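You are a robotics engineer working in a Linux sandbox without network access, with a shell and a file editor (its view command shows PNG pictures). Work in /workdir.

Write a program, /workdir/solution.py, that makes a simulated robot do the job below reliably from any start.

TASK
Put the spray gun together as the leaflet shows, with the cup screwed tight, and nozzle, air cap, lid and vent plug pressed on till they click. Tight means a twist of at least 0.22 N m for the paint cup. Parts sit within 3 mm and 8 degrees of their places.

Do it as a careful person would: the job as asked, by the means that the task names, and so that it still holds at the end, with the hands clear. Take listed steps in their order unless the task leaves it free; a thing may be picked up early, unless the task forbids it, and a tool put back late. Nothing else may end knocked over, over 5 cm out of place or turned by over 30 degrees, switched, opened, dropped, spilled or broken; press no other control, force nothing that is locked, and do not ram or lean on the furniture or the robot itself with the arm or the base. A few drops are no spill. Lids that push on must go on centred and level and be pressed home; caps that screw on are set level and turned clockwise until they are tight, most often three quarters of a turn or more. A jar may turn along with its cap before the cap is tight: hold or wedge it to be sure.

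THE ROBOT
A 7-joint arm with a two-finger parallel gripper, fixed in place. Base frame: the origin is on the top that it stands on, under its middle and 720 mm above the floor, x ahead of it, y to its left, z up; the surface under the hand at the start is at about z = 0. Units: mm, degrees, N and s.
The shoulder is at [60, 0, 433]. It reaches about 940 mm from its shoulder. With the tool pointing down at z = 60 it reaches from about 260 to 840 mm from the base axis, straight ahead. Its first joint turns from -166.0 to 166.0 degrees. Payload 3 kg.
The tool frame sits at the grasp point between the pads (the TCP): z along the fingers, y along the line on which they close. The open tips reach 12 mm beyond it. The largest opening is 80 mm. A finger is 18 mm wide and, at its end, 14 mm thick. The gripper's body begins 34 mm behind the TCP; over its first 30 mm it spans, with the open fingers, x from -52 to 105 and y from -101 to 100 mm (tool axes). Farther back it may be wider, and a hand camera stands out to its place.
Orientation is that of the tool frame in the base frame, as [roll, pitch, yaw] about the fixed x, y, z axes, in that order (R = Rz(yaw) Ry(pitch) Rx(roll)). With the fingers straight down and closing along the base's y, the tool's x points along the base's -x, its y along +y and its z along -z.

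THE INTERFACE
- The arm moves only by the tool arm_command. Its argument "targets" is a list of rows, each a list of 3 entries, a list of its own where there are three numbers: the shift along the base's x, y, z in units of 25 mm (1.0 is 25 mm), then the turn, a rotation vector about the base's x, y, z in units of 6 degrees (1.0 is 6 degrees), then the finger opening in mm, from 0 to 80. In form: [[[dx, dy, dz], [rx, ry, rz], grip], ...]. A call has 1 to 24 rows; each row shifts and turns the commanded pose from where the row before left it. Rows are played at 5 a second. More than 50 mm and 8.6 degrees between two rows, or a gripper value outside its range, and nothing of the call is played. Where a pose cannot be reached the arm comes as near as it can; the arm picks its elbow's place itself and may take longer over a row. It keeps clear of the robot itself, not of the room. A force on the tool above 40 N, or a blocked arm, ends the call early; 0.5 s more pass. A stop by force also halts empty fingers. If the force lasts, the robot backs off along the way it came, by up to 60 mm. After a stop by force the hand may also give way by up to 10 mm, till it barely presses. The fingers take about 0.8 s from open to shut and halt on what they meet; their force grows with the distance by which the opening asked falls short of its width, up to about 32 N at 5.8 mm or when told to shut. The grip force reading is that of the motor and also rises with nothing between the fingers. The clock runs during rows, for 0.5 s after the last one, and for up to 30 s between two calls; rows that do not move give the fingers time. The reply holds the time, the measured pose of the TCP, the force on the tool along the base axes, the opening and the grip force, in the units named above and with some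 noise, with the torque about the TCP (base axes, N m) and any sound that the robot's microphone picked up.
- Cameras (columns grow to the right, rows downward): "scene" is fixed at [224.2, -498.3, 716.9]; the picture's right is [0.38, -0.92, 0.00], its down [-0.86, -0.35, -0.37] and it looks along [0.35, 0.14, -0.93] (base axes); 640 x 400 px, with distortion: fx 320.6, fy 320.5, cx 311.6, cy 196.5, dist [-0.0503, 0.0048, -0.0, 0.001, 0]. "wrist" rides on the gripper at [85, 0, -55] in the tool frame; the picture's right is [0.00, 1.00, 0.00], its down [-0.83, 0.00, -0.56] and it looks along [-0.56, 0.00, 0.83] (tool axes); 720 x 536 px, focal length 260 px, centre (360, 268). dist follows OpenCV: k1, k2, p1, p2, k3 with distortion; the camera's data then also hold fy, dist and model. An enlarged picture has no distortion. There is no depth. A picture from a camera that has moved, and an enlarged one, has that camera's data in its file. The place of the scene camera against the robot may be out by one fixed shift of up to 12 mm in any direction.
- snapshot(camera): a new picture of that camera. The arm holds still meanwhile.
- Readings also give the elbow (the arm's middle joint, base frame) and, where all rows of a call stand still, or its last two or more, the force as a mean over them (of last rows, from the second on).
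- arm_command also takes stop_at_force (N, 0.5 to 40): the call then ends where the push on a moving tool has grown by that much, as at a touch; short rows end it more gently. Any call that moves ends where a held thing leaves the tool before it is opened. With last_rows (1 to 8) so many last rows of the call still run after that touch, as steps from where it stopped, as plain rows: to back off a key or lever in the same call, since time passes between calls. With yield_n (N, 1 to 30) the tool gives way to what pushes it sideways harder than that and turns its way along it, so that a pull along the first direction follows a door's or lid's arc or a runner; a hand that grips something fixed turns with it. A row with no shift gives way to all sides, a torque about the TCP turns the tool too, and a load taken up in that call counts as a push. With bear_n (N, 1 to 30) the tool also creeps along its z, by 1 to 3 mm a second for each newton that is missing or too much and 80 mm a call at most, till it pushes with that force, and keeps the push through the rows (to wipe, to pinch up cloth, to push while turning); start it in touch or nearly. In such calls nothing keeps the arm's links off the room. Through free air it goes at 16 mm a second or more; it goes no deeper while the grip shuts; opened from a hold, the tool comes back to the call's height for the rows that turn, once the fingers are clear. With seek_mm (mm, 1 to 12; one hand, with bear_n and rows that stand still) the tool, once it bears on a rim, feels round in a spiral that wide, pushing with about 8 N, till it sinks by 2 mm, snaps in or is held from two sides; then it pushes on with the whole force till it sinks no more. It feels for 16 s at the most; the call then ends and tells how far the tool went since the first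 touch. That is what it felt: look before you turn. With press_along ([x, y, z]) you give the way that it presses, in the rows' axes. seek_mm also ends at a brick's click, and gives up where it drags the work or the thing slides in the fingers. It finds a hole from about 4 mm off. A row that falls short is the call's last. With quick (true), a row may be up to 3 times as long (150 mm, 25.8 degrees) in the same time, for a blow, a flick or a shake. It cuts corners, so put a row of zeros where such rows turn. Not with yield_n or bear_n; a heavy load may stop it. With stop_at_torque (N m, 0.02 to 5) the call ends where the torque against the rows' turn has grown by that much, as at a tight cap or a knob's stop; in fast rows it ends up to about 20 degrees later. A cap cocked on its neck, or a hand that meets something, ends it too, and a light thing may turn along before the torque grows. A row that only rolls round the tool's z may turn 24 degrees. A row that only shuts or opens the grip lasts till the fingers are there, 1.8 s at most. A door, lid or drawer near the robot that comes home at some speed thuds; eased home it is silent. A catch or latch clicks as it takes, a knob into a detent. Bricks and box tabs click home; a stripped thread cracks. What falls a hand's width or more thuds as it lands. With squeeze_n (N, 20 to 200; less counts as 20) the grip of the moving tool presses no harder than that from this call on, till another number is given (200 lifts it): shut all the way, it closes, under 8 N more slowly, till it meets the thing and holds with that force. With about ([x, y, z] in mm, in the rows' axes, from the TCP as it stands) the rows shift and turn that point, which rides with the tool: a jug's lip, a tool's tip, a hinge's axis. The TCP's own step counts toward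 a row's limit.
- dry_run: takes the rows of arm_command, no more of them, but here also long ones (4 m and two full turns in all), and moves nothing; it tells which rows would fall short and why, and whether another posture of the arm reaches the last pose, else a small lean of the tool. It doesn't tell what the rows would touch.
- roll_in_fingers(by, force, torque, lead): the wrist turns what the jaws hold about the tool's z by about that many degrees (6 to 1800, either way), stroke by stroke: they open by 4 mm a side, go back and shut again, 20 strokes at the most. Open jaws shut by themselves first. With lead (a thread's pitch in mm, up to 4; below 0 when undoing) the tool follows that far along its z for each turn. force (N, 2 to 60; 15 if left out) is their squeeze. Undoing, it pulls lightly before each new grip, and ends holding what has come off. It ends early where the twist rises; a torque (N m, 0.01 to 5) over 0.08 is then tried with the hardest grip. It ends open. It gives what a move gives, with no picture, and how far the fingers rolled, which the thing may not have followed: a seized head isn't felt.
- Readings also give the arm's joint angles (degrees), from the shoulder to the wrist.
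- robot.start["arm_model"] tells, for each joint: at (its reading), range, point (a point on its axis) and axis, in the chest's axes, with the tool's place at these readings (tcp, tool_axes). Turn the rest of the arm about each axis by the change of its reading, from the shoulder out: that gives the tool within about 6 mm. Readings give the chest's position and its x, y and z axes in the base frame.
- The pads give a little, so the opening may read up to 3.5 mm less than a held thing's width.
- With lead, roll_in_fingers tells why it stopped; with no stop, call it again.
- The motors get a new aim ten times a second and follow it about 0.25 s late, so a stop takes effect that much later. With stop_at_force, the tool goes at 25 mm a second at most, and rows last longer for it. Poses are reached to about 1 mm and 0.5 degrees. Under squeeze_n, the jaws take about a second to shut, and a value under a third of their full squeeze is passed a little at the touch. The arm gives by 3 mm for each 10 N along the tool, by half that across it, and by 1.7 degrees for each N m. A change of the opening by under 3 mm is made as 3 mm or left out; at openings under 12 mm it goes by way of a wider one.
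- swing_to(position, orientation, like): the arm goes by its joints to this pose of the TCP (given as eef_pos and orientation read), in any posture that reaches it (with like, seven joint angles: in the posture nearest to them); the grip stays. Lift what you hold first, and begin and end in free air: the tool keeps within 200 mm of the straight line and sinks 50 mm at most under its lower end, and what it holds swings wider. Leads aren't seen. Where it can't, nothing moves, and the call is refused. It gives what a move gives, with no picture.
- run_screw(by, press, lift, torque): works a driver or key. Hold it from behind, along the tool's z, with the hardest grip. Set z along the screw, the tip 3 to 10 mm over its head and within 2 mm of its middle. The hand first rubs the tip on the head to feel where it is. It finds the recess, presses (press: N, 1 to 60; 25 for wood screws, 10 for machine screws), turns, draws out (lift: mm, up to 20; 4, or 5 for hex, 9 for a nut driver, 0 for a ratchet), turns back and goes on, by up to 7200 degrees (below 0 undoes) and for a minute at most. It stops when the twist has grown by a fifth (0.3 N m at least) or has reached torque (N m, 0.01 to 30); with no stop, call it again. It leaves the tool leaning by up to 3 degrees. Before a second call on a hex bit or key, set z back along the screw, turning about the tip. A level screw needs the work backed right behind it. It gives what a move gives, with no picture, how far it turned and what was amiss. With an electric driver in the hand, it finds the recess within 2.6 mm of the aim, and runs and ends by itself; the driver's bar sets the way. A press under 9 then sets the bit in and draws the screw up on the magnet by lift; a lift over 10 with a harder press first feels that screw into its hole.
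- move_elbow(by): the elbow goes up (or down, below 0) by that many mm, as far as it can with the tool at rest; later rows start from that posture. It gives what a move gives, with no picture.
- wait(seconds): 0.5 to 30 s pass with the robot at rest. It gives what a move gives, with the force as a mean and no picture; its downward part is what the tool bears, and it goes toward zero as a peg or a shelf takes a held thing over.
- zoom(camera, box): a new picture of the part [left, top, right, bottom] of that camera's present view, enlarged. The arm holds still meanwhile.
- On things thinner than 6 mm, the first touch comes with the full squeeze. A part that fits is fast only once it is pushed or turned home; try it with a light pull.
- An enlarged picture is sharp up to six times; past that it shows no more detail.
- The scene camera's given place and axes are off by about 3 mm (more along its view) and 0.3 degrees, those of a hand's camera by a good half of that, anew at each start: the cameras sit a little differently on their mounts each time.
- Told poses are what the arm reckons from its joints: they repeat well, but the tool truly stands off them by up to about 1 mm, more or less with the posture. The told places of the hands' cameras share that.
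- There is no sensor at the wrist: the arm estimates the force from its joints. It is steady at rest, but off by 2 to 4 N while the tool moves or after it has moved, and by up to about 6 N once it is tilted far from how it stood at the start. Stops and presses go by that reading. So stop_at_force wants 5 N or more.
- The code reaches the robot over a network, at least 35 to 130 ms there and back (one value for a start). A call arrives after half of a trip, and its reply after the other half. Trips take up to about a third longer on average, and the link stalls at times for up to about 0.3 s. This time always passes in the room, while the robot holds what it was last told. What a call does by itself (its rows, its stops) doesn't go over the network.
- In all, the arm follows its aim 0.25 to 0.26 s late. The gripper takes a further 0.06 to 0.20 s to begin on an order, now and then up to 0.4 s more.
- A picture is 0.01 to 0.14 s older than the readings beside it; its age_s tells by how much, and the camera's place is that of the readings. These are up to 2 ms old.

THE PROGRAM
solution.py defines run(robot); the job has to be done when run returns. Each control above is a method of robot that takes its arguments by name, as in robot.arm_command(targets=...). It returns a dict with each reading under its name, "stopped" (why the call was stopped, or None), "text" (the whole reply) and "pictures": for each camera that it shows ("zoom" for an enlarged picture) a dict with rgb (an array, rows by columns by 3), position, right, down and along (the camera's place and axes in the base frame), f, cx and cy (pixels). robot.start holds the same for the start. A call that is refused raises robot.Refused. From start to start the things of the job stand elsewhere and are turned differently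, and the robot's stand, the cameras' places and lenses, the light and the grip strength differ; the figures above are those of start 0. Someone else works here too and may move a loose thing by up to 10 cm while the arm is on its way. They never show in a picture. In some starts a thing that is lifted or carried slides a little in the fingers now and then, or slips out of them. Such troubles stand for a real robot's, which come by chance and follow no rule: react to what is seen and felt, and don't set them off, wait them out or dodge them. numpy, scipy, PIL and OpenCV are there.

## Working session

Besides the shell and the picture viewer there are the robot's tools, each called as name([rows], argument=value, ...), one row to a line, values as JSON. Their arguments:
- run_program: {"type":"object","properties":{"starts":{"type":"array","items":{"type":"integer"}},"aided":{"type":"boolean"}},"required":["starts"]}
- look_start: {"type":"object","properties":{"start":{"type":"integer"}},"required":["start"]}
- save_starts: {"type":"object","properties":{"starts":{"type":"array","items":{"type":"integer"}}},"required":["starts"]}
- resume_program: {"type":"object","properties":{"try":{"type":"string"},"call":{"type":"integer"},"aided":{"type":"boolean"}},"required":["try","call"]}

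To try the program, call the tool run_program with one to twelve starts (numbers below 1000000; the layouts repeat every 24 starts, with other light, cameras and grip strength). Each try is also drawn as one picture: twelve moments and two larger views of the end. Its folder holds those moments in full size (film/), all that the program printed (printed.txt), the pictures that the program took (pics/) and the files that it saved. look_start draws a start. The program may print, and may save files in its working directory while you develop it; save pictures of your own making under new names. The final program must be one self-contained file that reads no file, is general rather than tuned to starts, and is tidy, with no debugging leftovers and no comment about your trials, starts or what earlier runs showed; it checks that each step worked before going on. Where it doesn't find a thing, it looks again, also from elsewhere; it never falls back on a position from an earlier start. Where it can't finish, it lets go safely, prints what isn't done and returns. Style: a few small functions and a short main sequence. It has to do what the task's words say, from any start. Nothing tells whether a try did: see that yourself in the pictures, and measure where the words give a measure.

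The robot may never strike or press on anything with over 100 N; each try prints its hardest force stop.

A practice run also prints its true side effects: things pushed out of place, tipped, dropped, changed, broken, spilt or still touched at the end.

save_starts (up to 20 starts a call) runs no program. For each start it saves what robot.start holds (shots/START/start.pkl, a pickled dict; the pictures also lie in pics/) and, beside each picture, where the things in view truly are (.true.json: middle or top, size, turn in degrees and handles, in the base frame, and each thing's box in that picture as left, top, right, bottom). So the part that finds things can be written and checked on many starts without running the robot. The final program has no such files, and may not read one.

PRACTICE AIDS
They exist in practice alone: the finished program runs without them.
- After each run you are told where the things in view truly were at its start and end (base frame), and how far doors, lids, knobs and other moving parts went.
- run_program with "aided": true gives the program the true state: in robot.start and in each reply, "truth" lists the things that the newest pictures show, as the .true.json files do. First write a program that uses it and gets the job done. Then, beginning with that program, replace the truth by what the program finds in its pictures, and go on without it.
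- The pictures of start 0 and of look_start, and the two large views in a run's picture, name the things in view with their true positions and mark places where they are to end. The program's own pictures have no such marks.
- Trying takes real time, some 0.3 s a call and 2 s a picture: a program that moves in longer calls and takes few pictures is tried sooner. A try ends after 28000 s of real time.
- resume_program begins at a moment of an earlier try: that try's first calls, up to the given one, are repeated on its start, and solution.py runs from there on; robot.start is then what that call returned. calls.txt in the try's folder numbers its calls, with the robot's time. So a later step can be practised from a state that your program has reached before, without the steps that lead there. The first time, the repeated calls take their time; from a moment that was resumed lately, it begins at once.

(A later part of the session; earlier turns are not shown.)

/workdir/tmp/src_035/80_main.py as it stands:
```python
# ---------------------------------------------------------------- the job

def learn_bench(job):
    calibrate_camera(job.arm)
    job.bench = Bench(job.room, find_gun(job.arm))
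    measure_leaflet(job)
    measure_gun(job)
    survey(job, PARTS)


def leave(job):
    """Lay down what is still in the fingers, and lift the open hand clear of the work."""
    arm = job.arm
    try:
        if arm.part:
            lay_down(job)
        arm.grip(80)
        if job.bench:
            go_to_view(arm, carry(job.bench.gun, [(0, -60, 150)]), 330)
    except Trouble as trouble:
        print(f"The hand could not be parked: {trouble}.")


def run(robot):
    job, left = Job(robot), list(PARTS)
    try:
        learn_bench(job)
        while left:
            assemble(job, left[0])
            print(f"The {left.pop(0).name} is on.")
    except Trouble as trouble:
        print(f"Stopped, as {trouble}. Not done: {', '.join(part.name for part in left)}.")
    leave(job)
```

```bash
cd /workdir && cat src/65_handling.py src/80_main.py
```

```text
# ---------------------------------------------------------------- taking parts and laying them down

def tilts_for_laying(part, pose):
    """The tilts at which to lay a part down: as it lies now, or, if that is upside down, so that it tips over."""
    same = min(part.tilts, key=lambda tilt: abs(tilt - angle_between(pose[:3, 2], Z)))
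    return [same - 90, same - 75, same - 60, same] if same > 120 else [same]


def choose_taking(job, part):
    """Plans for taking a loose part, and the goal to lay it at first if it cannot well go straight on the gun."""
    pose = job.loose[part]
    direct = plan_taking(job.arm, part, pose, seat_goal(part, job.seat(part)))
    if direct and direct[0].cost < 8:
        return direct, None
    for tilt in tilts_for_laying(part, pose):
        goal = table_goal(job.room, job.bench, part, tilt, pose[:3, 3])
        moves = plan_taking(job.arm, part, pose, goal, loose=True)
        if moves and (not direct or moves[0].cost < direct[0].cost - 3):
            return moves, goal
    if not direct:
        raise NoWay("there is no way to take it")
    return direct, None


def hover(arm, plans):
    """Bring the open hand over a part, by the first plan that the arm can get to."""
    arm.grip(80)
    for plan in plans[:4]:
        try:
            arm.travel(hovering(plan.tool), plan.posture)
            return plan
        except NoWay as trouble:
            problem = trouble
    raise problem


def carried_along(part, before, after):
    """The shift and turn on the table that take a part from one pose to the other."""
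    start, end = part.middle(before), part.middle(after)
    turn = np.degrees(np.arctan2(np.cross(before[:3, 2], after[:3, 2])[2], before[:2, 2] @ after[:2, 2]))
    turn = turn if abs(before[2, 2]) < 0.97 else 0.0
    return shift([end[0], end[1], start[2]]) @ spin(Z, turn) @ shift(-start)


def shut_on(job, part, held):
    """Shut the fingers on a part, which then has that pose in the tool's frame."""
    arm = job.arm
    arm.grip(0)
    arm.rest()
    arm.part, arm.held, arm.offers = part, held, 0
    job.forget(part)


def close_on(job, part, plan):
    """Go down on a part from above it, shut the fingers and lift it."""
    arm, tool = job.arm, plan.tool
    arm.grip(plan.opening)
    job.room.failed.append(tool)
    if not arm.can_follow([backed(tool, 24), tool, shift(LIFT * Z) @ tool, hovering(tool)]):
        raise Trouble("the arm cannot get down to it")
    arm.move(backed(tool, 24), stop_at_force=12)
    arm.move(backed(tool, 5), step=5, stop_at_force=8)
    arm.settle(backed(tool, 5))
    arm.line(backed(arm.aim, -5), step=1.7, stop_at_force=7)
    if norm(arm.pose[:3, 3] - tool[:3, 3]) > 3:
        raise Trouble("the fingers met something")
    shut_on(job, part, shift([1, 0, 1] * local(arm.pose, tool[:3, 3])) @ plan.held)
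    job.room.failed.pop()
    arm.move(shift(LIFT * Z) @ tool, step=5)
    arm.move(hovering(tool), step=15)


def take(job, part):
    """Take a loose part; gives the goal at which to lay it down first, if any."""
    plans, goal = choose_taking(job, part)
    for _ in range(4):
        pose = job.loose[part]
        plan = hover(job.arm, plans)
        look_before_taking(job, part)
        seen = job.loose[part]
        change = carried_along(part, pose, seen)
        tool, expected = change @ plan.tool, change @ pose
        way = [backed(tool, back) for back in (0, 8, 20)]
        fingers, body = least_gaps(job.room, np.array([way]), part, plan.opening, part.width)
        still = norm(part.middle(seen) - part.middle(pose)) < 6 and angle_between(seen[:3, 2], pose[:3, 2]) < 8
        rolled = part is CAP and norm(np.cross(seen[:3, 0], expected[:3, 0])) > 0.1
        if still and not rolled and fingers > 0.2 and body > 0.5:
            close_on(job, part, plan._replace(tool=tool))
            return goal
        plans, goal = choose_taking(job, part)
    raise Trouble("it does not hold still")


def let_go(job, known):
    """Open the fingers, note where the part is left, and take the hand away."""
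    arm, part = job.arm, job.arm.part
    job.note(part, arm.pose @ arm.held, known)
    arm.part = None
    arm.grip(min(80, arm.width + 9))
    arm.move(backed(arm.pose, BACK_OFF), step=11)
    arm.grip(80)


def ways_to_lay(job, goal):
    """Options (cost, poses) for laying down the part in the hand: at the goal, else at any tilt, else from higher up."""
    arm, part = job.arm, job.arm.part
    goals = [goal] if goal else []
    goals += [table_goal(job.room, job.bench, part, tilt, arm.pose[:3, 3])
              for tilt in sorted(part.tilts, key=lambda tilt: abs(tilt - angle_between(part.seat.pose[:3, 2], Z)))]
    for drop in (0, 4, 10, 25):
        for goal in goals:
            options = ways_to_set(job.room, part, goal._replace(poses=shift(drop * Z) @ goal.poses), arm.held)
            if arm.choose(options, effort=1):
                return options
    raise Trouble("there is no way to lay it down")


def lay_down(job, goal=None):
    """Lay the part in the hand gently on an open spot of the table."""
    arm, options = job.arm, ways_to_lay(job, goal)
    tool = options[arm.carry_to_best(options)][1][2]
    arm.move(shift(6 * Z) @ tool, step=5, stop_at_force=10)
    arm.line(shift(-1.5 * Z) @ tool, step=1.5, stop_at_force=6)
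    let_go(job, job.loose)


def can_go_on(job, part):
    """Whether the fingers hold the part across its band, in a way that lets it go on the gun."""
    arm = job.arm
    lean = np.degrees(np.arctan2(-arm.held[0, 2], -arm.held[2, 2]))
    across = abs(arm.width - part.width + 0.7) <= 3 and abs(arm.held[1, 2]) <= 0.12
    if not across or lean > part.leans[1] + 9 or arm.offers > 1:
        return False
    options = ways_to_set(job.room, part, seat_goal(part, job.seat(part)), arm.held, least=-2)
    return bool(arm.choose(options, effort=1))


def look_again(job, part):
    """Look closely for a loose part where it should be; tells whether it is there."""
    seen = look_closely(job, part, job.loose[part])
    job.forget(part)
    if seen:
        job.note(part, seen.pose, job.loose)
    return bool(seen)


def push_clear(job, part):
    """Push a part that cannot be taken where it lies to a more open spot."""
    arm, pose = job.arm, job.loose[part]
    pushes = plan_pushing(arm, part, pose)
    if not pushes:
        raise NoWay("there is no way to take it or to push it")
    arm.grip(pushes[0][1])
    options = [(cost, poses) for cost, opening, poses in pushes if opening == arm.opening]
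    _, start, _, end, _ = options[arm.go_to_best(options)][1]
    job.room.failed.append(start)
    arm.move(backed(start, 15), stop_at_force=10)
    arm.move(start, step=3, stop_at_force=7)
    arm.line(end, step=4, stop_at_force=10)
    job.note(part, shift((arm.pose - start)[:3, 3] * [1, 1, 0]) @ pose, job.loose)
    arm.move(backed(arm.pose, BACK_OFF), step=11)
    if look_again(job, part) and norm(part.middle(job.loose[part]) - part.middle(pose)) > 4:
        job.room.failed.pop()


def fetch(job, part):
    """Get a part into the fingers so that it can go on the gun."""
    for _ in range(5):
        goal = None
        if not job.arm.part:
            survey(job, [part])
            if part not in job.loose:
                raise Trouble("it was not found")
            try:
                goal = take(job, part)
            except NoWay:
                if part in job.loose and look_again(job, part):
                    push_clear(job, part)
                continue
        if look_in_hand(job) and not goal and can_go_on(job, part):
            return
        lay_down(job, goal)
        look_again(job, part)
    raise Trouble("it could not be taken the right way")


# ---------------------------------------------------------------- the job

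def learn_bench(job):
    """Find the gun and what stands round it, starting over if a look fails."""
    for _ in range(3):
        try:
            calibrate_camera(job.arm)
            job.bench = Bench(job.room, find_gun(job.arm))
            measure_leaflet(job)
            measure_gun(job)
            return
        except Trouble as trouble:
            print(f"Trouble with the gun: {trouble}.")
    raise Trouble("the gun could not be made out")


def leave(job):
    """Lay down what is still in the fingers, and lift the open hand clear of the work."""
    arm = job.arm
    try:
        if arm.part:
            lay_down(job)
        arm.grip(80)
        if job.bench:
            go_to_view(arm, carry(job.bench.gun, [(0, -60, 150)]), 330)
    except Trouble as trouble:
        print(f"The hand could not be parked: {trouble}.")


def run(robot):
    job, left = Job(robot), list(PARTS)
    try:
        learn_bench(job)
        survey(job, PARTS)
        while left:
            assemble(job, left[0])
            print(f"The {left.pop(0).name} is on.")
    except Trouble as trouble:
        print(f"Stopped, as {trouble}. Not done: {', '.join(part.name for part in left)}.")
    leave(job)
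```

```bash
cd /workdir && cat src/70_assembling.py src/40_arm.py
```

```text
# ---------------------------------------------------------------- putting parts on the gun

TIGHT = 0.33
PITCH = 1.5

# The tries at a socket: how far to aim aside, and how widely to feel round. Parts that click would tip while feeling.
STRAIGHT_TRIES = [(0, 0), (1.8, 0), (-1.8, 0), (0, 3)]
FEELING_TRIES = [(0, 2.5), (0, 4), (0, 6)]


def straighten(arm, seat, tipped):
    """Turn the hand about the end of a part that has tipped in the fingers, till the part is in line with its seat."""
    arm.held = inverse(arm.pose) @ tipped
    arm.line(frame(tipped[:3, 3], seat[:3, 2], tipped[:3, 0]) @ inverse(arm.held), step=1, turn=2, stop_at_force=8)


def feel_in(job, part, seat, seek):
    """Push the part in the fingers into its socket, feeling round for it if need be; tells whether it will stay."""
    arm, inward = job.arm, -seat[:3, 2]
    arm.line(shift(inward * (part.seat.clear - part.seat.meets)) @ arm.aim, step=4, stop_at_force=7)
    arm.push(inward, 8, arm.proud_of(seat) + 1.5)
    if seek and arm.proud_of(seat) > part.seat.stays + 0.7 * bool(part.press):
        arm.bear(inward, 10, seek_mm=seek)
    for force in (15, 21, 27) if part.press else [0]:
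        if force:
            arm.push(inward, force)
        seen = look_on_gun(job, part)
        if seen is None or norm(seen[:2, 3]) > 2.5 or angle_between(seen[:3, 2], Z) > (30 if part is SEAL else 12):
            return False
        if part.clicks and angle_between(seen[:3, 2], Z) > 2.5:
            straighten(arm, seat, seat @ seen)
        if seen[2, 3] < part.seat.stays and arm.proud_of(seat) < part.seat.stays + 1:
            return True
        if seen[2, 3] > part.seat.meets - 1.2:
            return False
    return False


def put_on(job, part):
    """Bring the part in the fingers to its socket, put it in as far as the grip can, and let go."""
    arm, seat = job.arm, job.seat(part)
    arm.offers += 1
    options = ways_to_set(job.room, part, seat_goal(part, seat), arm.held, least=-2)
    roll = inverse(seat @ upright(part.seat.proud)) @ options[arm.carry_to_best(options)][1][2] @ arm.held

    def tool_at(distance, aside=0.0):
        sideways = shift(aside * np.cross(seat[:3, 2], arm.pose[:3, 1]))
        return sideways @ seat @ upright(distance) @ roll @ inverse(arm.held)

    for aside, seek in STRAIGHT_TRIES if part.clicks else FEELING_TRIES:
        arm.move(tool_at(part.seat.clear + 7), step=10)
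        before = arm.held
        if not look_in_hand(job) or norm(difference(before, arm.held)[1]) > 14:
            raise Trouble("it has slipped in the fingers")
        seat, _ = look_at_seat(job, part)
        arm.move(tool_at(part.seat.clear + 2, aside), step=4)
        arm.settle(tool_at(part.seat.clear + 2, aside))
        if feel_in(job, part, seat, seek):
            let_go(job, job.mounted)
            return
        arm.move(shift(seat[:3, 2] * (part.seat.clear + 4 - arm.proud_of(seat))) @ arm.pose, step=5)
    arm.move(tool_at(part.seat.clear + STAND_OFF), step=10)
    raise Trouble("it does not go into its socket")


def ways_to_press(job, part, start):
    """Options (cost, poses) for pressing on a part: with the finger tips from above, their sides along the barrel."""
    seat, (face, opening) = job.seat(part), part.press
    out = seat[:3, 2]
    if out[2] > 0.5:
        touches = [frame(carry(seat, (face + 12) * Z), -Z, heading(yaw)) for yaw in range(0, 360, 15)]
    else:
        touches = [frame(carry(seat, (face + PAD_HALF) * Z) + PAD_MIDDLE, -Z, side * out) for side in (1, -1)]
    ways = [[shift(out * (start + 10) + 30 * Z) @ touch, shift(out * start) @ touch, touch] for touch in touches]
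    fingers, body = least_gaps(job.room, np.array(ways), part, opening, opening)
    return [(max(0, 1 - gap / 10), way) for way, gap, near in zip(ways, body, fingers) if gap > 2 and near > 0]


def press_home(job, part):
    """Press a part home with the fingers, harder and harder; tells whether it was heard or felt to go."""
    arm, seat, opening = job.arm, job.seat(part), part.press.opening
    out, start = seat[:3, 2], max(local(seat, job.mounted[part][:3, 3])[2] + 7, part.seat.meets)
    options = ways_to_press(job, part, start)
    above, near, touch = options[arm.go_to_best(options)][1]
    arm.grip(opening)
    arm.move(shift(out * 10) @ near, step=15)
    arm.move(near, step=5)
    arm.settle(near)
    arm.push(-out, 7, start + 3)
    for force in (24, 27, 33, 38, 33) if part.clicks else (16, 24, 32):
        clicked = "snap" in arm.heard
        arm.push(-out, force)
        short = (arm.pose[:3, 3] - touch[:3, 3]) @ out
        wedged = arm.width > opening + 4
        if wedged:
            arm.grip(min(80, arm.width + 9))
        if wedged or short < -2.5 or (clicked if part.clicks else short < 1.0):
            break
    arm.move(shift(out * 10) @ near, step=8)
    arm.move(above)
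    arm.grip(80)
    return not part.clicks or "snap" in arm.heard or abs(short) < 1.3


def screw_tight(job, part):
    """Take the cup from above and turn it clockwise till the twist says that it is tight."""
    arm, pose = job.arm, job.mounted[part]
    top = frame(carry(job.seat(part), (local(job.seat(part), pose[:3, 3])[2] + 72) * Z), -Z)
    strokes = [[top @ spin(Z, start + turn) for turn in range(0, 121, 30)] for start in range(0, 360, 30)]
    options = [(0.0, [shift(45 * Z) @ stroke[0], *stroke]) for stroke in strokes]
    arm.move(options[arm.go_to_best(options)][1][1], step=5, stop_at_force=10)
    arm.grip(0)
    arm.bear(-Z, 5)
    for _ in range(6):
        stopped = arm.call("roll_in_fingers", by=720, force=30, torque=TIGHT, lead=PITCH)["stopped"]
        arm.opening = 80.0
        if stopped:
            break
    arm.rest()
    arm.move(frame(arm.pose[:3, 3] + 55 * Z, -Z, arm.pose[:3, 0]), step=11)
    return "torque asked for" in (stopped or "")


def take_off(job, part):
    """Take a part that sits askew off the gun again, with the grasp that put it on, unless it is stuck."""
    arm, pose = job.arm, job.mounted[part]
    goal = seat_goal(part, job.seat(part))._replace(poses=np.array([pose @ spin(Z, roll) for roll in part.rolls]))
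    options = [(cost, poses[::-1]) for cost, poses in ways_to_set(job.room, part, goal, arm.held, least=-1)]
    _, tool, _, away = options[arm.go_to_best(options)][1]
    arm.grip(min(80, part.width + 12))
    arm.move(tool, step=5, stop_at_force=8)
    shut_on(job, part, inverse(tool) @ pose if part is CAP else arm.held)
    if arm.line(away, step=3, stop_at_force=25):
        let_go(job, job.mounted)


def sits_within(job, part, proud, degrees):
    """Whether a part on the gun, as it was last seen, is that near to its seat."""
    seen = inverse(job.seat(part)) @ job.mounted[part]
    rolled = part is CAP and abs(seen[1, 0]) > 0.13
    return -5 < seen[2, 3] < proud and angle_between(seen[:3, 2], Z) < degrees and not rolled


def make_fast(job, part):
    """Press or screw a part that is on the gun home, and see that it is."""
    fast = "snap" in job.arm.heard if part.clicks else part not in (SEAL, CUP)
    for attempt in range(3):
        if not inspect(job, part, afresh=attempt == 2):
            raise Trouble("it is not on the gun")
        if fast and (sits_within(job, part, 0.9, 3) or attempt == 2 and sits_within(job, part, 2.0, 6)):
            job.note(part, job.seat(part), job.mounted)
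            return
        if attempt < 2 and (part.press or part is CUP):
            fast = press_home(job, part) if part.press else screw_tight(job, part)
    take_off(job, part)
    raise Trouble("it did not go home")


def get_clear(job):
    """After trouble, take the hand back out into free air."""
    arm = job.arm
    if not arm.part and arm.opening == 0 and arm.width > 3:
        arm.grip(min(80, arm.width + 9))
    ways = [[shift(distance * direction) @ arm.pose for distance in (10, 30)]
            for direction in (-arm.pose[:3, 2], Z, job.bench.gun[:3, 0])]
    gaps = [job.room.gaps_along(arm.posture, way, arm.balls()) for way in ways]
    for k in np.argsort([-gap.sum() for gap in gaps]):
        if gaps[k][0] < 12 and gaps[k][-1] > gaps[k][0] and arm.can_follow(ways[k]):
            arm.line(ways[k][-1], step=5, stop_at_force=15)
            return


def assemble(job, part):
    """Put one part on and make it fast, trying again as long as there is hope."""
    job.arm.heard = ""
    for _ in range(9):
        try:
            if not job.arm.part and part not in job.loose and norm(job.arm.pose[:3, 3] - job.seat(part)[:3, 3]) < 150:
                inspect(job, part)
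            if part not in job.mounted:
                fetch(job, part)
                job.arm.heard = ""
                put_on(job, part)
            make_fast(job, part)
            return
        except Trouble as trouble:
            print(f"Trouble with the {part.name}: {trouble}.")
            with suppress(Trouble):
                get_clear(job)
    raise Trouble(f"the {part.name} would not go on")


# ---------------------------------------------------------------- the arm

MOUNT = frame((85, 0, -55), (-0.5623, 0, 0.8269), Y)
LENS = (259.6, 360.0, 268.0)
PICTURE_SIZE = np.array([720, 536])


def tool_for_view(target, look, up, distance):
    """The tool pose at which the hand camera sees the target in the part of its picture that the hand leaves free."""
    camera = frame(target - unit(look) * distance, look, np.cross(up, look)) @ spin(X, -10)
    return camera @ inverse(MOUNT)


class Arm:
    """Moves the robot and keeps its latest readings.

    part is what it holds, held that part's pose in the tool frame, offers how often it was brought to the gun so held.
    """

    def __init__(self, robot, room):
        self.robot, self.room = robot, room
        self.opening, self.heard, self.table_colour = 80.0, "", TABLE_COLOUR
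        self.part, self.held, self.offers = None, None, 0
        self.read(robot.start)
        self.aim = self.pose
        self.told_mount = inverse(self.pose) @ Picture(robot.start["pictures"]["wrist"]).pose
        self.mount = self.told_mount

    def read(self, reply):
        self.pose = shift(reply["eef_pos"])
        self.pose[:3, :3] = Rotation.from_euler("xyz", reply["orientation"], degrees=True).as_matrix()
        self.posture = np.radians(reply["joint angles"])
        self.width = reply["gripper_width"]

    def call(self, control, **arguments):
        try:
            reply = getattr(self.robot, control)(**arguments)
        except self.robot.Refused as refusal:
            raise NoWay(f"{control} was refused: {refusal}") from None
        self.heard += "".join(line for line in reply.get("text", "").splitlines() if line.startswith("heard"))
        if "eef_pos" in reply:
            self.read(reply)
        if reply.get("stopped") or control in ("swing_to", "roll_in_fingers"):
            self.aim = self.pose
        if self.part and (self.width < 3 or "left the tool" in (reply.get("stopped") or "")):
            self.part = None
            raise Trouble("it is not in the fingers")
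        return reply

    def balls(self):
        return np.vstack([hand_balls(self.width), self.part.balls(self.held)]) if self.part else hand_balls(self.width)

    def proud_of(self, seat):
        """How far the part in the fingers is from a seat, along the seat's axis."""
        return local(seat, (self.pose @ self.held)[:3, 3])[2]

    def rows_through(self, poses):
        steps = [difference(a, b) for a, b in zip([self.aim, *poses], poses)]
        return [[(move / 25).tolist(), (turn / 6).tolist(), self.opening] for move, turn in steps]

    def can_follow(self, poses):
        """Whether the links stay clear on a straight move through the poses, and the robot finds them in reach."""
        poses = poses[::-1][::(len(poses) + 23) // 24][::-1]
        gaps = self.room.gaps_along(self.posture, poses, self.balls(), with_tool=False)
        if gaps.min() < min(-5, gaps[0] - 2):
            return False
        return "would fall short" not in self.call("dry_run", targets=self.rows_through(poses))

    def trace(self, poses, **options):
        """Move the arm's aim through poses, a row for each; gives the reason if it was stopped."""
        if not self.can_follow(poses):
            raise Trouble("the arm cannot go that way")
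        rows, self.aim = self.rows_through(poses), poses[-1]
        for first in range(0, len(rows), 24):
            stopped = self.call("arm_command", targets=rows[first:first + 24], **options)["stopped"]
            if stopped:
                return stopped
        return None

    def line(self, pose, step=25.0, turn=7.0, **options):
        """Move the arm's aim straight to a pose, by at most step mm and turn degrees a row."""
        return self.trace(in_steps(self.aim, pose, step, turn), **options)

    def move(self, pose, step=25.0, **options):
        """Move straight to a pose through what should be free air."""
        for allowed in (2.5, 6.0):
            stopped = self.line(pose, step, **options)
            if stopped:
                raise Trouble("a move was stopped: " + stopped)
            if norm(self.pose[:3, 3] - pose[:3, 3]) < allowed:
                return
            self.aim = self.pose
        raise Trouble("a move fell short")

    def settle(self, pose):
        """Bring the tool exactly to a pose close by, in free air."""
        for _ in range(4):
            move, rotation = difference(self.pose, pose)
            if norm(move) < 0.3 and norm(rotation) < 0.4:
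                break
            self.line(moved(self.aim, 0.7 * move, 0.7 * rotation), step=2.0, turn=2.0)

    def rest(self, count=1, **options):
        self.call("arm_command", targets=[[[0, 0, 0], [0, 0, 0], self.opening]] * count, **options)

    def push(self, direction, force, most=17.9):
        """Go on slowly along a direction till the push has grown by that force; tells whether it did."""
        farthest = shift(most * unit(direction)) @ self.aim
        return bool(self.line(farthest, step=max(0.75, most / 23.9), stop_at_force=force))

    def bear(self, direction, force, rows=3, **options):
        """Creep along a direction till the tool pushes with that force."""
        self.rest(rows, bear_n=force, press_along=unit(direction).tolist(), **options)
        self.aim = self.pose

    def grip(self, opening):
        if opening != self.opening:
            self.opening = float(opening)
            self.rest()

    def swing(self, start, goal, splits=5):
        """Swing by the joints from one posture to another; in halves if the swing is wide or the robot refuses it."""
        axes, origins = link_frames(goal[None])
        try:
            if not is_gentle(start, goal):
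                raise NoWay("a swing is too wide")
            reply = self.call("swing_to", position=origins[6][0].tolist(), like=np.degrees(goal).tolist(),
                              orientation=Rotation.from_matrix(axes[6][0]).as_euler("xyz", degrees=True).tolist())
        except NoWay:
            if not splits:
                raise
            self.swing(start, (start + goal) / 2, splits - 1)
            self.swing((start + goal) / 2, goal, splits - 1)
            return
        if reply["stopped"]:
            raise Trouble("a swing was stopped: " + reply["stopped"])

    def travel(self, pose, posture):
        """Swing to a tool pose, in this posture, round all obstacles."""
        path = self.room.route(self.posture, posture, self.balls())
        if path is None:
            raise NoWay("no free path")
        for start, goal in zip(path, path[1:]):
            self.swing(start, goal)
        if norm(self.pose[:3, 3] - pose[:3, 3]) > 5:
            raise NoWay("a swing fell short")

    def choose(self, options, balls=None, effort=40):
        """Of (cost, poses) options, the index and the first posture of the cheapest that the arm can follow."""
        balls = self.balls() if balls is None else balls
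        found = []
        for index in np.argsort([cost for cost, _ in options]):
            cost, poses = options[index]
            if found and (cost > min(found)[0] or len(found) >= effort):
                break
            postures, _, costs = self.room.postures_along(poses, balls)
            if len(postures):
                costs = cost + costs + 0.1 * norm(postures - self.posture)
                found.append((costs.min(), index, postures[np.argmin(costs)]))
        return sorted(found)

    def go_to_best(self, options):
        """Travel to the first pose of the best option that works; gives that option's index."""
        problem = NoWay("out of reach")
        for _, index, posture in self.choose(options)[:4]:
            try:
                self.travel(options[index][1][0], posture)
                return index
            except NoWay as trouble:
                problem = trouble
        raise problem

    def carry_to_best(self, options):
        """Like go_to_best, but slowly and low over the table if the arm can, since a part may slip."""
        balls, turns, found = self.balls(), [], []
        for index, (cost, poses) in enumerate(options):
            short = difference(self.pose, poses[0])[1]
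            turns += [(cost + norm(turn) / 150, index, turn)
                      for turn in (short, short - 360 * unit(short)) if norm(turn) < 250]
        for cost, index, turn in sorted(turns, key=itemgetter(0))[:24]:
            if found and cost > min(found)[0] - 0.5:
                break
            way = self.room.low_way(self.pose, options[index][1][0], turn, balls)
            ends = self.room.postures_along(way, balls, self.posture[None])[1] if way else []
            costs = self.room.postures_along(options[index][1], balls, ends)[2] if len(ends) else []
            found += [(cost + end_cost, len(found), index, way) for end_cost in costs]
        for *_, index, way in sorted(found)[:3]:
            poses = options[index][1]
            if self.can_follow(way[1:] + poses[1:]):
                if self.trace(way[1:]):
                    raise Trouble("it was stopped on its way")
                return index
        return self.go_to_best(options)

    def picture(self, points=None):
        """A picture of the hand camera at rest, enlarged so that it just holds the points."""
        self.rest()
        if points is None:
            picture = Picture(self.call("snapshot", camera="wrist")["pictures"]["wrist"])
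        else:
            seen = local(self.pose @ self.mount, points)
            pixels = np.clip(LENS[0] * seen[:, :2] / np.maximum(seen[:, 2:], 20) + LENS[1:], 0, PICTURE_SIZE)
            size = PICTURE_SIZE * np.clip(((np.ptp(pixels, axis=0) + 12) / PICTURE_SIZE).max(), 1 / 6, 1)
            corner = np.clip((pixels.min(0) + pixels.max(0) - size) / 2, 0, PICTURE_SIZE - size)
            area = np.concatenate([corner, corner + size]).round().astype(int).tolist()
            picture = Picture(self.call("zoom", camera="wrist", box=area)["pictures"]["zoom"])
        picture.tool = picture.pose @ inverse(self.told_mount)
        picture.pose = picture.tool @ self.mount
        picture.opening, picture.table_colour = self.width, self.table_colour
        return picture
```

```bash
cd /workdir && cat src/37_models.py src/38_bench.py src/39_parts.py src/45_finding.py
```

```text
# ---------------------------------------------------------------- the gun and the finger pads

# The gun's frame: origin on the table under the inlet, x along the barrel to the nose, z up.
BARREL = frame((0, 0, 125), X, Y)
GUN = Shape(
    [Lathe([(0, -97.5), (6.9, -97.5), (7.9, -96.5), (7.9, -77.5), (10.8, -77.5), (11.8, -76.5), (11.8, 30.7),
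            (17.3, 30.7), (17.3, 37.5), (13.45, 37.5), (13.45, 44.9), (12.45, 45.9), (6.3, 45.9), (5.25, 44.9),
            (5.25, 37.8), (0, 37.8)], BARREL),
     Lathe([(0, 125), (13.75, 125), (13.75, 146.3), (9.4, 146.3), (9.4, 158.6), (7.9, 160.1), (6.1, 160.1),
            (6.1, 140), (0, 140)])],
    blocks=[rod(BASE, (23.5, 0, 125), (29.5, 0, 125), 21.5), rod(BASE, (-47, 0, 125), (-47, -26, 125), 7.5),
            box(BASE, (-92, -3.5, 150), (-58, 3.5, 162)), box(BASE, (-68, -3.5, 135), (-58, 3.5, 162)),
            box(BASE, (-72, -11, 60), (-42, 11, 118))])

# The edges of one dark finger pad that the hand camera sees, with y from the pad's face.
PAD_EDGES = np.array([[(8.77, 1.2, 9.3), (8.77, 7.5, 9.3)], [(8.77, 1, -5.64), (8.77, 7.5, -5.64)],
                      [(-8.77, 0.7, -5.64), (-8.77, 7, -5.64)], [(8.77, 9.29, 8), (8.77, 9.29, -4)],
                      [(7, 8.17, -5.64), (-6, 8.17, -5.64)], [(-8.77, -0.05, -4.5), (-8.77, -0.05, 0)]])


def mount_from_pads(picture):
    """The true place of the camera on the tool, from a picture of the two pads, and how well they fit."""
    pad = PAD_EDGES + [0, picture.opening / 2, 0]
    tool, picture.tool = picture.tool, None
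    pads = Shape(lines=np.vstack([pad, pad * [1, -1, 1]]))
    seen, share = fit(pads, tool, [picture], (3, 3, 3, 0.17, 0.17, 0.17), 7, size_doubt=0)
    picture.tool = tool
    return inverse(seen) @ picture.pose, share


# ---------------------------------------------------------------- the bench round the gun

LEAFLET_SLOPE = spin(X, -27)


def gun_blocks(gun):
    blocks = [rod(gun @ BARREL, (0, 0, start), (0, 0, end), radius) for start, end, radius in
              ((-98, 30, 12), (23.5, 30, 21.5), (30, 37.5, 17.4), (37.5, 46, 13.5))]
    return blocks + [
        rod(gun, (0, 0, 125), (0, 0, 146.3), 14), rod(gun, (0, 0, 146), (0, 0, 160), 9.5),
        rod(gun, (-47, 0, 125), (-47, -26, 125), 8), box(gun, (-94, -4, 135), (-57, 4, 163)),
        box(gun @ shift((-56, 0, 120)) @ spin(Y, 14), (-14, -11, -92), (14, 11, 0)),
        box(gun, (-38, -5, 50), (-17, 5, 115)), box(gun, (-96, -19, 0), (-60, 16, 34))]


def fixture_blocks(gun):
    """The gun's foot plate, the jig with its peg and the tray with its rails."""
    blocks = [box(gun, (-123, -40, 0), (37, 40, 5)), box(gun, (-350, -80, 0), (-190, 40, 18)),
              rod(gun, (-270, -55, 18), (-270, -55, 26), 12.5), rod(gun, (-270, -55, 26), (-270, -55, 35), 8),
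              box(gun, (175, -55, 0), (325, 15, 18))]
    blocks += [rod(gun, (x, y, 5), (x, y, 9), 6) for x in (-111, 26) for y in (-30, 30)]
    return blocks + [box(gun, (200, -31, 18), (230, -9, 21)), box(gun, (270, -35, 18), (310, -5, 21))]


class Bench:
    """The gun and the fixed things round it."""

    def __init__(self, room, gun):
        self.gun = gun = frame(gun[:3, 3] * [1, 1, 0], Z, gun[:3, 0])
        self.fixtures = fixture_blocks(gun)
        wall = box(gun, (-2000, 435, 0), (2000, 900, 2000))
        room.things.update(gun=gun_blocks(gun), fixtures=self.fixtures, wall=[wall])

    def on_table(self, points):
        p = local(self.gun, points)
        return (np.abs(p[..., 0] - 10) < 670) & (p[..., 1] > -395) & (p[..., 1] < 430)

    def height_under(self, point):
        """The height of the table, or of the fixture on it, at a point."""
        tops = [block.pose[2, 3] + block.half[2] for block in self.fixtures
                if block_distance(block, [(point[0], point[1], block.pose[2, 3])])[0] < 0]
        return max(tops, default=0.0) + 0.5


def leaflet_blocks(foot):
    return [box(foot @ LEAFLET_SLOPE, (-216, -5, -5), (216, 25, 303)), box(foot, (-216, 120, 0), (216, 205, 255)),
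            box(foot, (-216, 60, 0), (216, 130, 125))]


# ---------------------------------------------------------------- the parts

Grasp = namedtuple("Grasp", "cost held")
PAD_MIDDLE, PAD_HALF = 3.2 * Z, 8.8

# A part's place in the gun's frame, and distances from there along its axis: where it is clear of all that is on
# the gun, where it meets its socket, how near it stays on by itself, and how near the grip can bring it.
Seat = namedtuple("Seat", "pose clear meets stays proud")

# How the fingers press a part home: the height of the face they bear on, and their opening.
Press = namedtuple("Press", "face opening")


class Part:
    """A part of the gun. Its frame has the origin at the end that goes on first, and z back along its axis.

    tilts are the angles from upright at which it can rest. band is the (from, to, radius) stretch where the fingers
    hold it. leans are the best angle between the fingers and the way it goes on, and the largest at which the hand
    camera still sees it go on.
    """

    def __init__(self, name, outline, tilts, band, leans, seat, press=None, clicks=False, horns=False):
        self.name, self.tilts, self.band, self.leans, self.seat, self.press = name, tilts, band, leans, seat, press
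        self.shape, self.clicks = Shape([Lathe(outline)]), clicks
        self.outline = np.array(outline + [(3, 35)] * horns, float)
        (self.radius, self.length), self.width = self.outline.max(0), 2 * band[2]
        self.size = 0.75 * np.hypot(self.radius, self.length / 2)
        self.cloud = self.shape.lathes[0].surface(self.size / 28)
        self.cloud = self.cloud[self.cloud[:, 2] < 22.1] if horns else self.cloud
        self.rolls = (0, 180) if horns else range(0, 360, 15)
        self.slices = [(26, 35, 15.5)] * horns
        for a, b in zip(outline, outline[1:]):
            steps = np.linspace(a, b, int(abs(b[0] - a[0]) / 4) + 2)
            self.slices += [(p[1], q[1], max(p[0], q[0])) for p, q in zip(steps, steps[1:]) if q[1] > p[1]]

    def middle(self, pose):
        return carry(pose, (0, 0, self.length / 2))

    def corners(self, pose, margin=0.0):
        sides = [-self.radius - margin, self.radius + margin]
        return carry(pose, grid(sides, sides, [-margin, self.length + margin]))

    def blocks(self, pose):
        return [rod(pose, (0, 0, low), (0, 0, high), radius) for low, high, radius in self.slices]

    @cached_property
    def skin(self):
        """Points round its outside."""
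        rings = {(h, radius) for low, high, radius in self.slices
                 for h in np.linspace(low, high, int((high - low) / 12) + 2)}
        return np.array([radius * heading(angle) + h * Z for h, radius in rings for angle in range(0, 360, 15)])

    def balls(self, pose):
        return np.column_stack([carry(pose, self.skin[::2]), np.zeros(len(self.skin) // 2)])

    def lying(self, tilt):
        """Its pose at that tilt on a level surface through the origin, with its middle on the z axis."""
        axis = carry(spin(Y, tilt), Z)
        return frame(-axis * X * self.length / 2 - Z * (self.outline @ [-axis[0], axis[2]]).min(), axis, Y)

    @cached_property
    def grasps(self):
        """For each lean of the fingers, the ways to hold it, the best first. The fingers close along its x."""
        low, high, radius = self.band
        half, found = (high - low) / 2, {}
        offsets = grid(np.arange(-half - 11, half + 11, max(0.4, half / 8)), np.arange(-9, 9.1, 1.0))
        for lean in np.arange(-135, 136, 7.5):
            aside, _, ahead = spin(Y, lean)[:3, :3].T
            middles = offsets @ [ahead, aside]
            band = middles[:, None] + np.linspace(-half, half, 90)[:, None] * ahead
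            touching = np.abs(band).max(2) < PAD_HALF - 0.4
            touch = touching.mean(1) * 2 * half / min(2 * half, 14)
            off_middle = norm((band * touching[..., None]).sum(1)) / np.maximum(touching.sum(1), 1)
            costs = 5 * np.maximum(0, 1 - touch) + (off_middle / 7) ** 2 + (offsets[:, 0] / max(half, 20)) ** 2 / 3
            found[lean] = [Grasp(costs[k], frame(PAD_MIDDLE + middles[k] + (low + half) * ahead, -ahead, Y))
                           for k in np.argsort(costs) if touch[k] > 0.5]
        return found


def upright(height):
    return shift((0, 0, height))


NOZZLE = Part(
    "nozzle",
    [(0, 0), (4, 0), (5, 1), (5, 7.8), (9.35, 7.8), (9.35, 18.65), (6.9, 18.65), (2.05, 21.2), (1.75, 25.75),
     (0, 25.75)],
    tilts=(0, 57, 90, 137), band=(8, 18.6, 9.4), leans=(-90, 60),
    seat=Seat(BARREL @ upright(38.2), 8, 8, 5.6, 3), press=Press(18.65, 14), clicks=True)
CAP = Part(
    "air cap",
    [(13.6, 22), (13.6, 1), (14.6, 0), (17.2, 0), (17.2, 22.05), (16.9, 26.1), (2.8, 26.1), (2.8, 22)],
    tilts=(0, 90, 147), band=(1, 25, 17.2), leans=(-90, 15),
    seat=Seat(BARREL @ upright(38), 26, 8, 3.8, 0), press=Press(35, 14), clicks=True, horns=True)
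STRAINER = Part(
    "strainer",
    [(0, 0), (5.7, 0), (5.7, 11.5), (8.5, 11.5), (8.5, 13.3), (5.45, 13.3), (5.45, 37.5), (0, 37.5)],
    tilts=(0, 97, 180), band=(14, 37.5, 5.5), leans=(0, 75),
    seat=Seat(upright(149.2), 11.5, 11.5, 5, 0))
SEAL = Part(
    "seal",
    [(9.9, 4.5), (9.9, 0), (14.5, 0), (14.5, 4.5), (9.9, 4.5)],
    tilts=(0, 90), band=(0, 4.5, 14.5), leans=(0, 60),
    seat=Seat(upright(146.5), 41, 15, 11.5, 1), press=Press(4.5, 23))
CUP = Part(
    "cup",
    [(10.9, 20), (10.9, 0), (14.6, 0), (14.6, 20.2), (25.1, 32.9), (25.1, 81.9), (22.8, 81.9), (22.8, 34)],
    tilts=(0, 72, 90, 180), band=(34, 81, 25.1), leans=(60, 105),
    seat=Seat(upright(151), 36, 11, 6.5, 4))
SIEVE = Part(
    "sieve",
    [(0, 0), (16.5, 0), (21, 18), (24.8, 18), (24.8, 20), (19.45, 20), (14.75, 2.2), (4.5, 2.2), (4.5, 31.8),
     (0, 31.8)],
    tilts=(0, 65, 150, 180), band=(23, 31.8, 4.5), leans=(0, 60),
    seat=Seat(upright(215), 18, 10, 5, 0))
LID = Part(
    "lid",
    [(25.3, 8), (25.3, 0), (28.4, 0), (28.4, 10), (8.5, 31.2), (8.5, 36.1), (4.9, 36.1), (3.9, 35.1), (3.9, 28)],
    tilts=(0, 127, 180), band=(0, 10, 28.4), leans=(0, 75),
    seat=Seat(upright(225), 23, 11, 5.5, 0), press=Press(36.1, 3), clicks=True)
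PLUG = Part(
    "vent plug",
    [(0, 0), (2.6, 0), (3.55, 1), (3.55, 8), (7.85, 8), (7.85, 19.8), (0, 19.8)],
    tilts=(0, 58, 90, 180), band=(8, 19.8, 7.9), leans=(45, 75),
    seat=Seat(upright(253.1), 8, 8, 5.0, 3), press=Press(19.8, 3), clicks=True)
PARTS = [NOZZLE, CAP, STRAINER, SEAL, CUP, SIEVE, LID, PLUG]

# The bare face of the air cap, which hides its colour from above, and the two square horns on it.
CAP_FACE = Lathe([(0, 26.1), (16.9, 26.1), (17.2, 22)]).surface(0.8)
HORN_CORNERS = grid((9.2, 14.8), (-3.1, 3.1), (27.3, 33.9))
HORNS = Shape(lines=[carry(side, (a, b)) for side in (BASE, spin(Z, 180)) for a in HORN_CORNERS for b in HORN_CORNERS
                     if (a < b).sum() == 1 and (a <= b).all()],
              blocks=[box(side, (9.5, -2.8, 26), (14.5, 2.8, 33.6)) for side in (BASE, spin(Z, 180))],
              screens=CAP.shape.lathes)


# ---------------------------------------------------------------- finding things in pictures

# The shades of each thing. A shade obeys rules that weigh (redness, blueness, lightness, 1) against the table.
COLOURS = {
    "gun": [[(-3, 3, 0, -2.2), (0, 6, 0, -2.2)]],
    "leaflet": [[(0, 16, -2.5, -1.2), (0, 0, 4, 3.6)]],
    "nozzle": [[(0, -8, 1.8, -3.0), (-16, -8, 0, -0.2), (7, 1.8, 0, 1.0)]],
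    "air cap": [[(4, 2, 0, -3.2)]],
    "bare face": [[(0, 16, 0, -1.4), (0, -6, 0, 3.4), (0, 0, 3, 4.2), (6, 0, 0, 2.0)]],
    "strainer": [[(0, -6, 0, -2.4), (-9, -3, 0, -0.6), (6, 0, 0, 1.2)]],
    "seal": [[(-8, 0, 0, -1.6), (3.3, -10, 0, 0.6)]],
    "cup": [[(0, 18, -3.5, -1.3), (0, 0, 3, 2.7), (6, 0, 0, 2.0)]],
    "sieve": [[(10, 5, 0, -1.6), (-4, 0, 0, 6.0)], [(0, -12, 3.5, -2.8), (12, 2.5, 0, -0.8)]],
    "lid": [[(0, 9, -2, -1.6), (0, 0, -4, -2.2), (5, 0, 0, 1.7), (-5, 0, 0, 2.2)]],
    "vent plug": [[(-8, 0, 0, -2.0), (-3.3, 10, 0, -0.4), (0, -8, 0, 3.6)]]}
Sighting = namedtuple("Sighting", "score pose share", defaults=[0.0])


def coloured(picture, part, shape, pose):
    """The share of a part's visible surface that has its colour in the picture."""
    points = shape.lathes[0].surface(part.radius / 6)
    points = carry(pose, points[shape.in_sight(points, local(pose, picture.eye))])
    columns, rows = picture.project(points[picture.shows(points)]).astype(int).T
    return (picture.likeness(COLOURS[part.name])[rows, columns] > 0).sum() / max(len(rows), 1)


def overlap(picture, part, pose, covers):
    """How well the area that a part fills at a pose agrees with the patch of its colour, from 0 to 1."""
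    distance = norm(part.middle(pose) - picture.eye)
    shrink = max(1.0, picture.f * part.size / 20 / distance)
    seen = picture.likeness(COLOURS[part.name], shrink) > 0
    pixels = picture.project(carry(pose, part.cloud))
    pixels = (pixels[picture.holds(pixels)] + 0.5) / shrink
    columns, rows = np.minimum(pixels, np.array(seen.shape[::-1]) - 1).astype(int).T
    inside = np.zeros(seen.shape, np.uint8)
    inside[rows, columns] = 1
    inside = cv2.morphologyEx(inside, cv2.MORPH_CLOSE, np.ones((3, 3), np.uint8))
    rows, columns = np.nonzero(cv2.dilate(inside, np.ones((13, 13), np.uint8)))
    rays = picture.rays((np.column_stack([columns, rows]) + 0.5) * shrink - 0.5)
    free = ~picture.hidden(picture.eye + distance * rays, covers)
    inside, seen = inside[rows, columns][free] > 0, seen[rows, columns][free]
    return (inside & seen).sum() / max((inside | seen).sum(), 1)


def sighting(picture, part, guess, slack, reach, covers, doubt=0.0, **options):
    """A part fitted to a picture from a guess, scored by its edges and its colour, less the doubt about the guess."""
    pose, share = fit(part.shape, guess, [picture], slack, reach, covers, **options)
    return Sighting(share + 0.5 * overlap(picture, part, pose, covers) - doubt, pose, share)


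def best(sightings):
    return max(sightings, key=lambda seen: seen.score)


def match_outline(likeness, pixels):
    """Slide the area that the pixels fill over a likeness map; gives the best agreement and the shift to it."""
    rim, slide = 3, 12
    corner = pixels.min(0).round().astype(int) - rim
    spots = pixels.round().astype(int) - corner
    inside = np.zeros(spots.max(0)[::-1] + rim + 1, np.uint8)
    inside[spots[:, 1], spots[:, 0]] = 1
    inside = cv2.morphologyEx(inside, cv2.MORPH_CLOSE, np.ones((2, 2), np.uint8), anchor=(0, 0))
    around = cv2.dilate(inside, np.ones((2 * rim - 1, 2 * rim - 1), np.uint8)) - inside
    template = (0.55 * inside / inside.sum() - 0.45 * around / around.sum()).astype(np.float32)
    move = np.array([[1, 0, slide - corner[0]], [0, 1, slide - corner[1]]], float)
    window = cv2.warpAffine(likeness, move, np.array(inside.shape[::-1]) + 2 * slide)
    _, score, _, where = cv2.minMaxLoc(cv2.matchTemplate(window, template, cv2.TM_CCORR))
    return score, np.array(where) - slide


def colour_matches(picture, name, cloud, size, poses, height_at, free, shrink):
    """Lay a thing in the given poses over the patches of its colour; for each patch, its best sightings.

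    cloud is its coloured surface, size its rough radius; height_at gives the height of what it would rest on.
    """
    likeness = picture.likeness(COLOURS[name], shrink)
    likeness *= cv2.resize(free.astype(np.float32), likeness.shape[::-1], interpolation=cv2.INTER_AREA)
    patches = cv2.GaussianBlur(np.maximum(likeness, 0), (0, 0), 6)
    rows, columns = np.nonzero((patches == cv2.dilate(patches, np.ones((15, 15)))) & (patches > 0.07))
    found = []
    for k in np.argsort(-patches[rows, columns])[:7]:
        patch, matches = (np.array([columns[k], rows[k]]) + 0.5) * shrink - 0.5, []
        for pose in poses:
            points = carry(pose, cloud)
            middle = points.mean(0)
            offset = picture.at_height(patch, height_at(patch, middle[2]) + middle[2]) - middle
            if not 3 < picture.f * size / norm(offset + middle - picture.eye) / shrink < 40:
                break
            score, slid = match_outline(likeness, (picture.project(points + offset) + 0.5) / shrink - 0.5)
            pixel = patch + slid * shrink
            offset = picture.at_height(pixel, height_at(pixel, middle[2]) + middle[2]) - middle
            matches.append(Sighting(score, shift(offset) @ pose))
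        found.append(sorted(matches, key=lambda match: -match.score))
    return sorted((matches for matches in found if matches), key=lambda matches: -matches[0].score)


def pixel_grid(picture, step=4):
    columns, rows = np.meshgrid(*(np.arange(step / 2, size, step) for size in picture.rgb.shape[1::-1]))
    return np.dstack([columns, rows])


def gun_sightings(picture):
    """The places and headings at which the gun may stand in a picture, the likeliest first."""
    handle = carry(shift((-56, 0, 120)) @ spin(Y, 14), grid(np.arange(-13, 14, 2), (-10, 0, 10), np.arange(-90, 0, 2)))
    cloud = np.vstack([lathe.surface(2.0) for lathe in GUN.lathes] + [handle])
    cloud = cloud[(cloud[:, 0] > -78) & (cloud[:, 0] < 38) & (cloud[:, 2] < 147)]
    pixels = pixel_grid(picture)
    free = picture.rays(pixels)[..., 2] < -0.25
    distance = norm(picture.at_height(np.array(picture.rgb.shape[1::-1]) / 2, 110) - picture.eye)
    shrink = max(1.0, picture.f / distance / 0.5)
    poses = [spin(Z, angle) for angle in range(0, 360, 10)]
    return colour_matches(picture, "gun", cloud, 30, poses, lambda pixel, height: 0.0, free, shrink)


def alike(one, other):
    return abs(one[2, 2] - other[2, 2]) < 0.01 and angle_between(one[:3, 0], other[:3, 0]) < 40


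def confirmed(matches, shape, picture, slack, reach, covers=()):
    """The sighting that does best when its colour match is joined by a fit of its edges."""
    tried = []
    for match in matches:
        is_new = not any(alike(match.pose, other.pose) for other in tried)
        if is_new and match.score > matches[0].score - 0.15 and len(tried) < 9:
            tried.append(match)
    fitted = [(match.score, *fit(shape, match.pose, [picture], slack, reach, covers)) for match in tried]
    return best(Sighting((score + 2 * share) / 3, pose, share) for score, pose, share in fitted)


def with_horns(picture, pose):
    """The pose of the air cap, rolled about its axis to where the picture shows its horns; None if it doesn't."""
    def agreement(roll):
        _, offsets, strengths, scales = edge_evidence(picture, HORNS, pose @ spin(Z, roll), 1.0, ())
        near = np.exp(-0.5 * (offsets / np.hypot(0.35, 0.6 / scales)[:, None]) ** 2)
        return (strengths * near).max(1).sum() / max(len(scales), 80)

    rough = max(range(-90, 90, 5), key=agreement)
    roll = max(range(rough - 4, rough + 5), key=agreement)
    return pose @ spin(Z, roll) if agreement(roll) > 0.4 else None


def part_sightings(picture, part, bench, covers):
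    """The poses in which a part may lie on the bench in a picture, the likeliest first."""
    pixels = pixel_grid(picture)
    points = picture.at_height(pixels, 35.0).reshape(-1, 3)
    free = (bench.on_table(points) & ~picture.hidden(points, covers)).reshape(pixels.shape[:2])
    if not free.any():
        return []
    shrink = max(1.0, picture.f * part.size / np.median(norm(points[free.ravel()] - picture.eye)) / 11)

    def height_at(pixel, middle):
        return next(z for z in (26, 18, 5, 0) if bench.height_under(picture.at_height(pixel, z + middle)) >= z)

    def by_colour(name, cloud, tilts):
        poses = [spin(Z, angle) @ part.lying(tilt) for tilt in tilts for angle in range(0, 360 if tilt % 180 else 1, 15)]
        patches = colour_matches(picture, name, cloud, part.size, poses, height_at, free, shrink)
        return [confirmed(matches, part.shape, picture, (3, 3, 0.5, 2, 2, 8), 0.3 * part.size, covers)
                for matches in patches[:3] if matches[0].score > 0.3]

    found = by_colour(part.name, part.cloud[::2], part.tilts)
    if part is CAP:
        found += [seen for seen in by_colour("bare face", CAP_FACE, [0]) if with_horns(picture, seen.pose) is not None]
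    return sorted(found, key=lambda seen: -seen.score)


def find_leaflet(picture, gun):
    """The pose of the middle of the leaflet's foot, from its white edges against the table, and how well they match."""
    pixels = pixel_grid(picture)
    free = ~picture.hidden(picture.at_height(pixels, 0.0).reshape(-1, 3)).reshape(pixels.shape[:2])
    likeness = picture.likeness(COLOURS["leaflet"]) * cv2.resize(free.astype(np.float32), picture.rgb.shape[1::-1])
    edge = np.vstack([grid(np.linspace(-200, 200, 24), [0], [4]), grid([-210, 210], [0], np.linspace(15, 150, 8))])
    inward = np.where(edge[:, 2:] < 5, Z, -np.sign(edge[:, :1]) * X)
    points = carry(LEAFLET_SLOPE, np.array([edge + 6 * inward, edge - 7 * inward]))
    spots = grid(np.arange(-200, 201, 6), np.arange(60, 330, 4), [0])
    found = []
    for angle in range(-24, 25, 2):
        placed = carry(gun, spots[:, None, None] + carry(spin(Z, angle), points))
        pixels = picture.project(placed).reshape(len(spots), -1, 2).astype(np.float32)
        inside, outside = np.split(cv2.remap(likeness, pixels, None, cv2.INTER_LINEAR), 2, axis=1)
        scores = (inside - outside).mean(1) / 2
        found.append(Sighting(scores.max(), gun @ shift(spots[scores.argmax()]) @ spin(Z, angle)))
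    return best(found)
```

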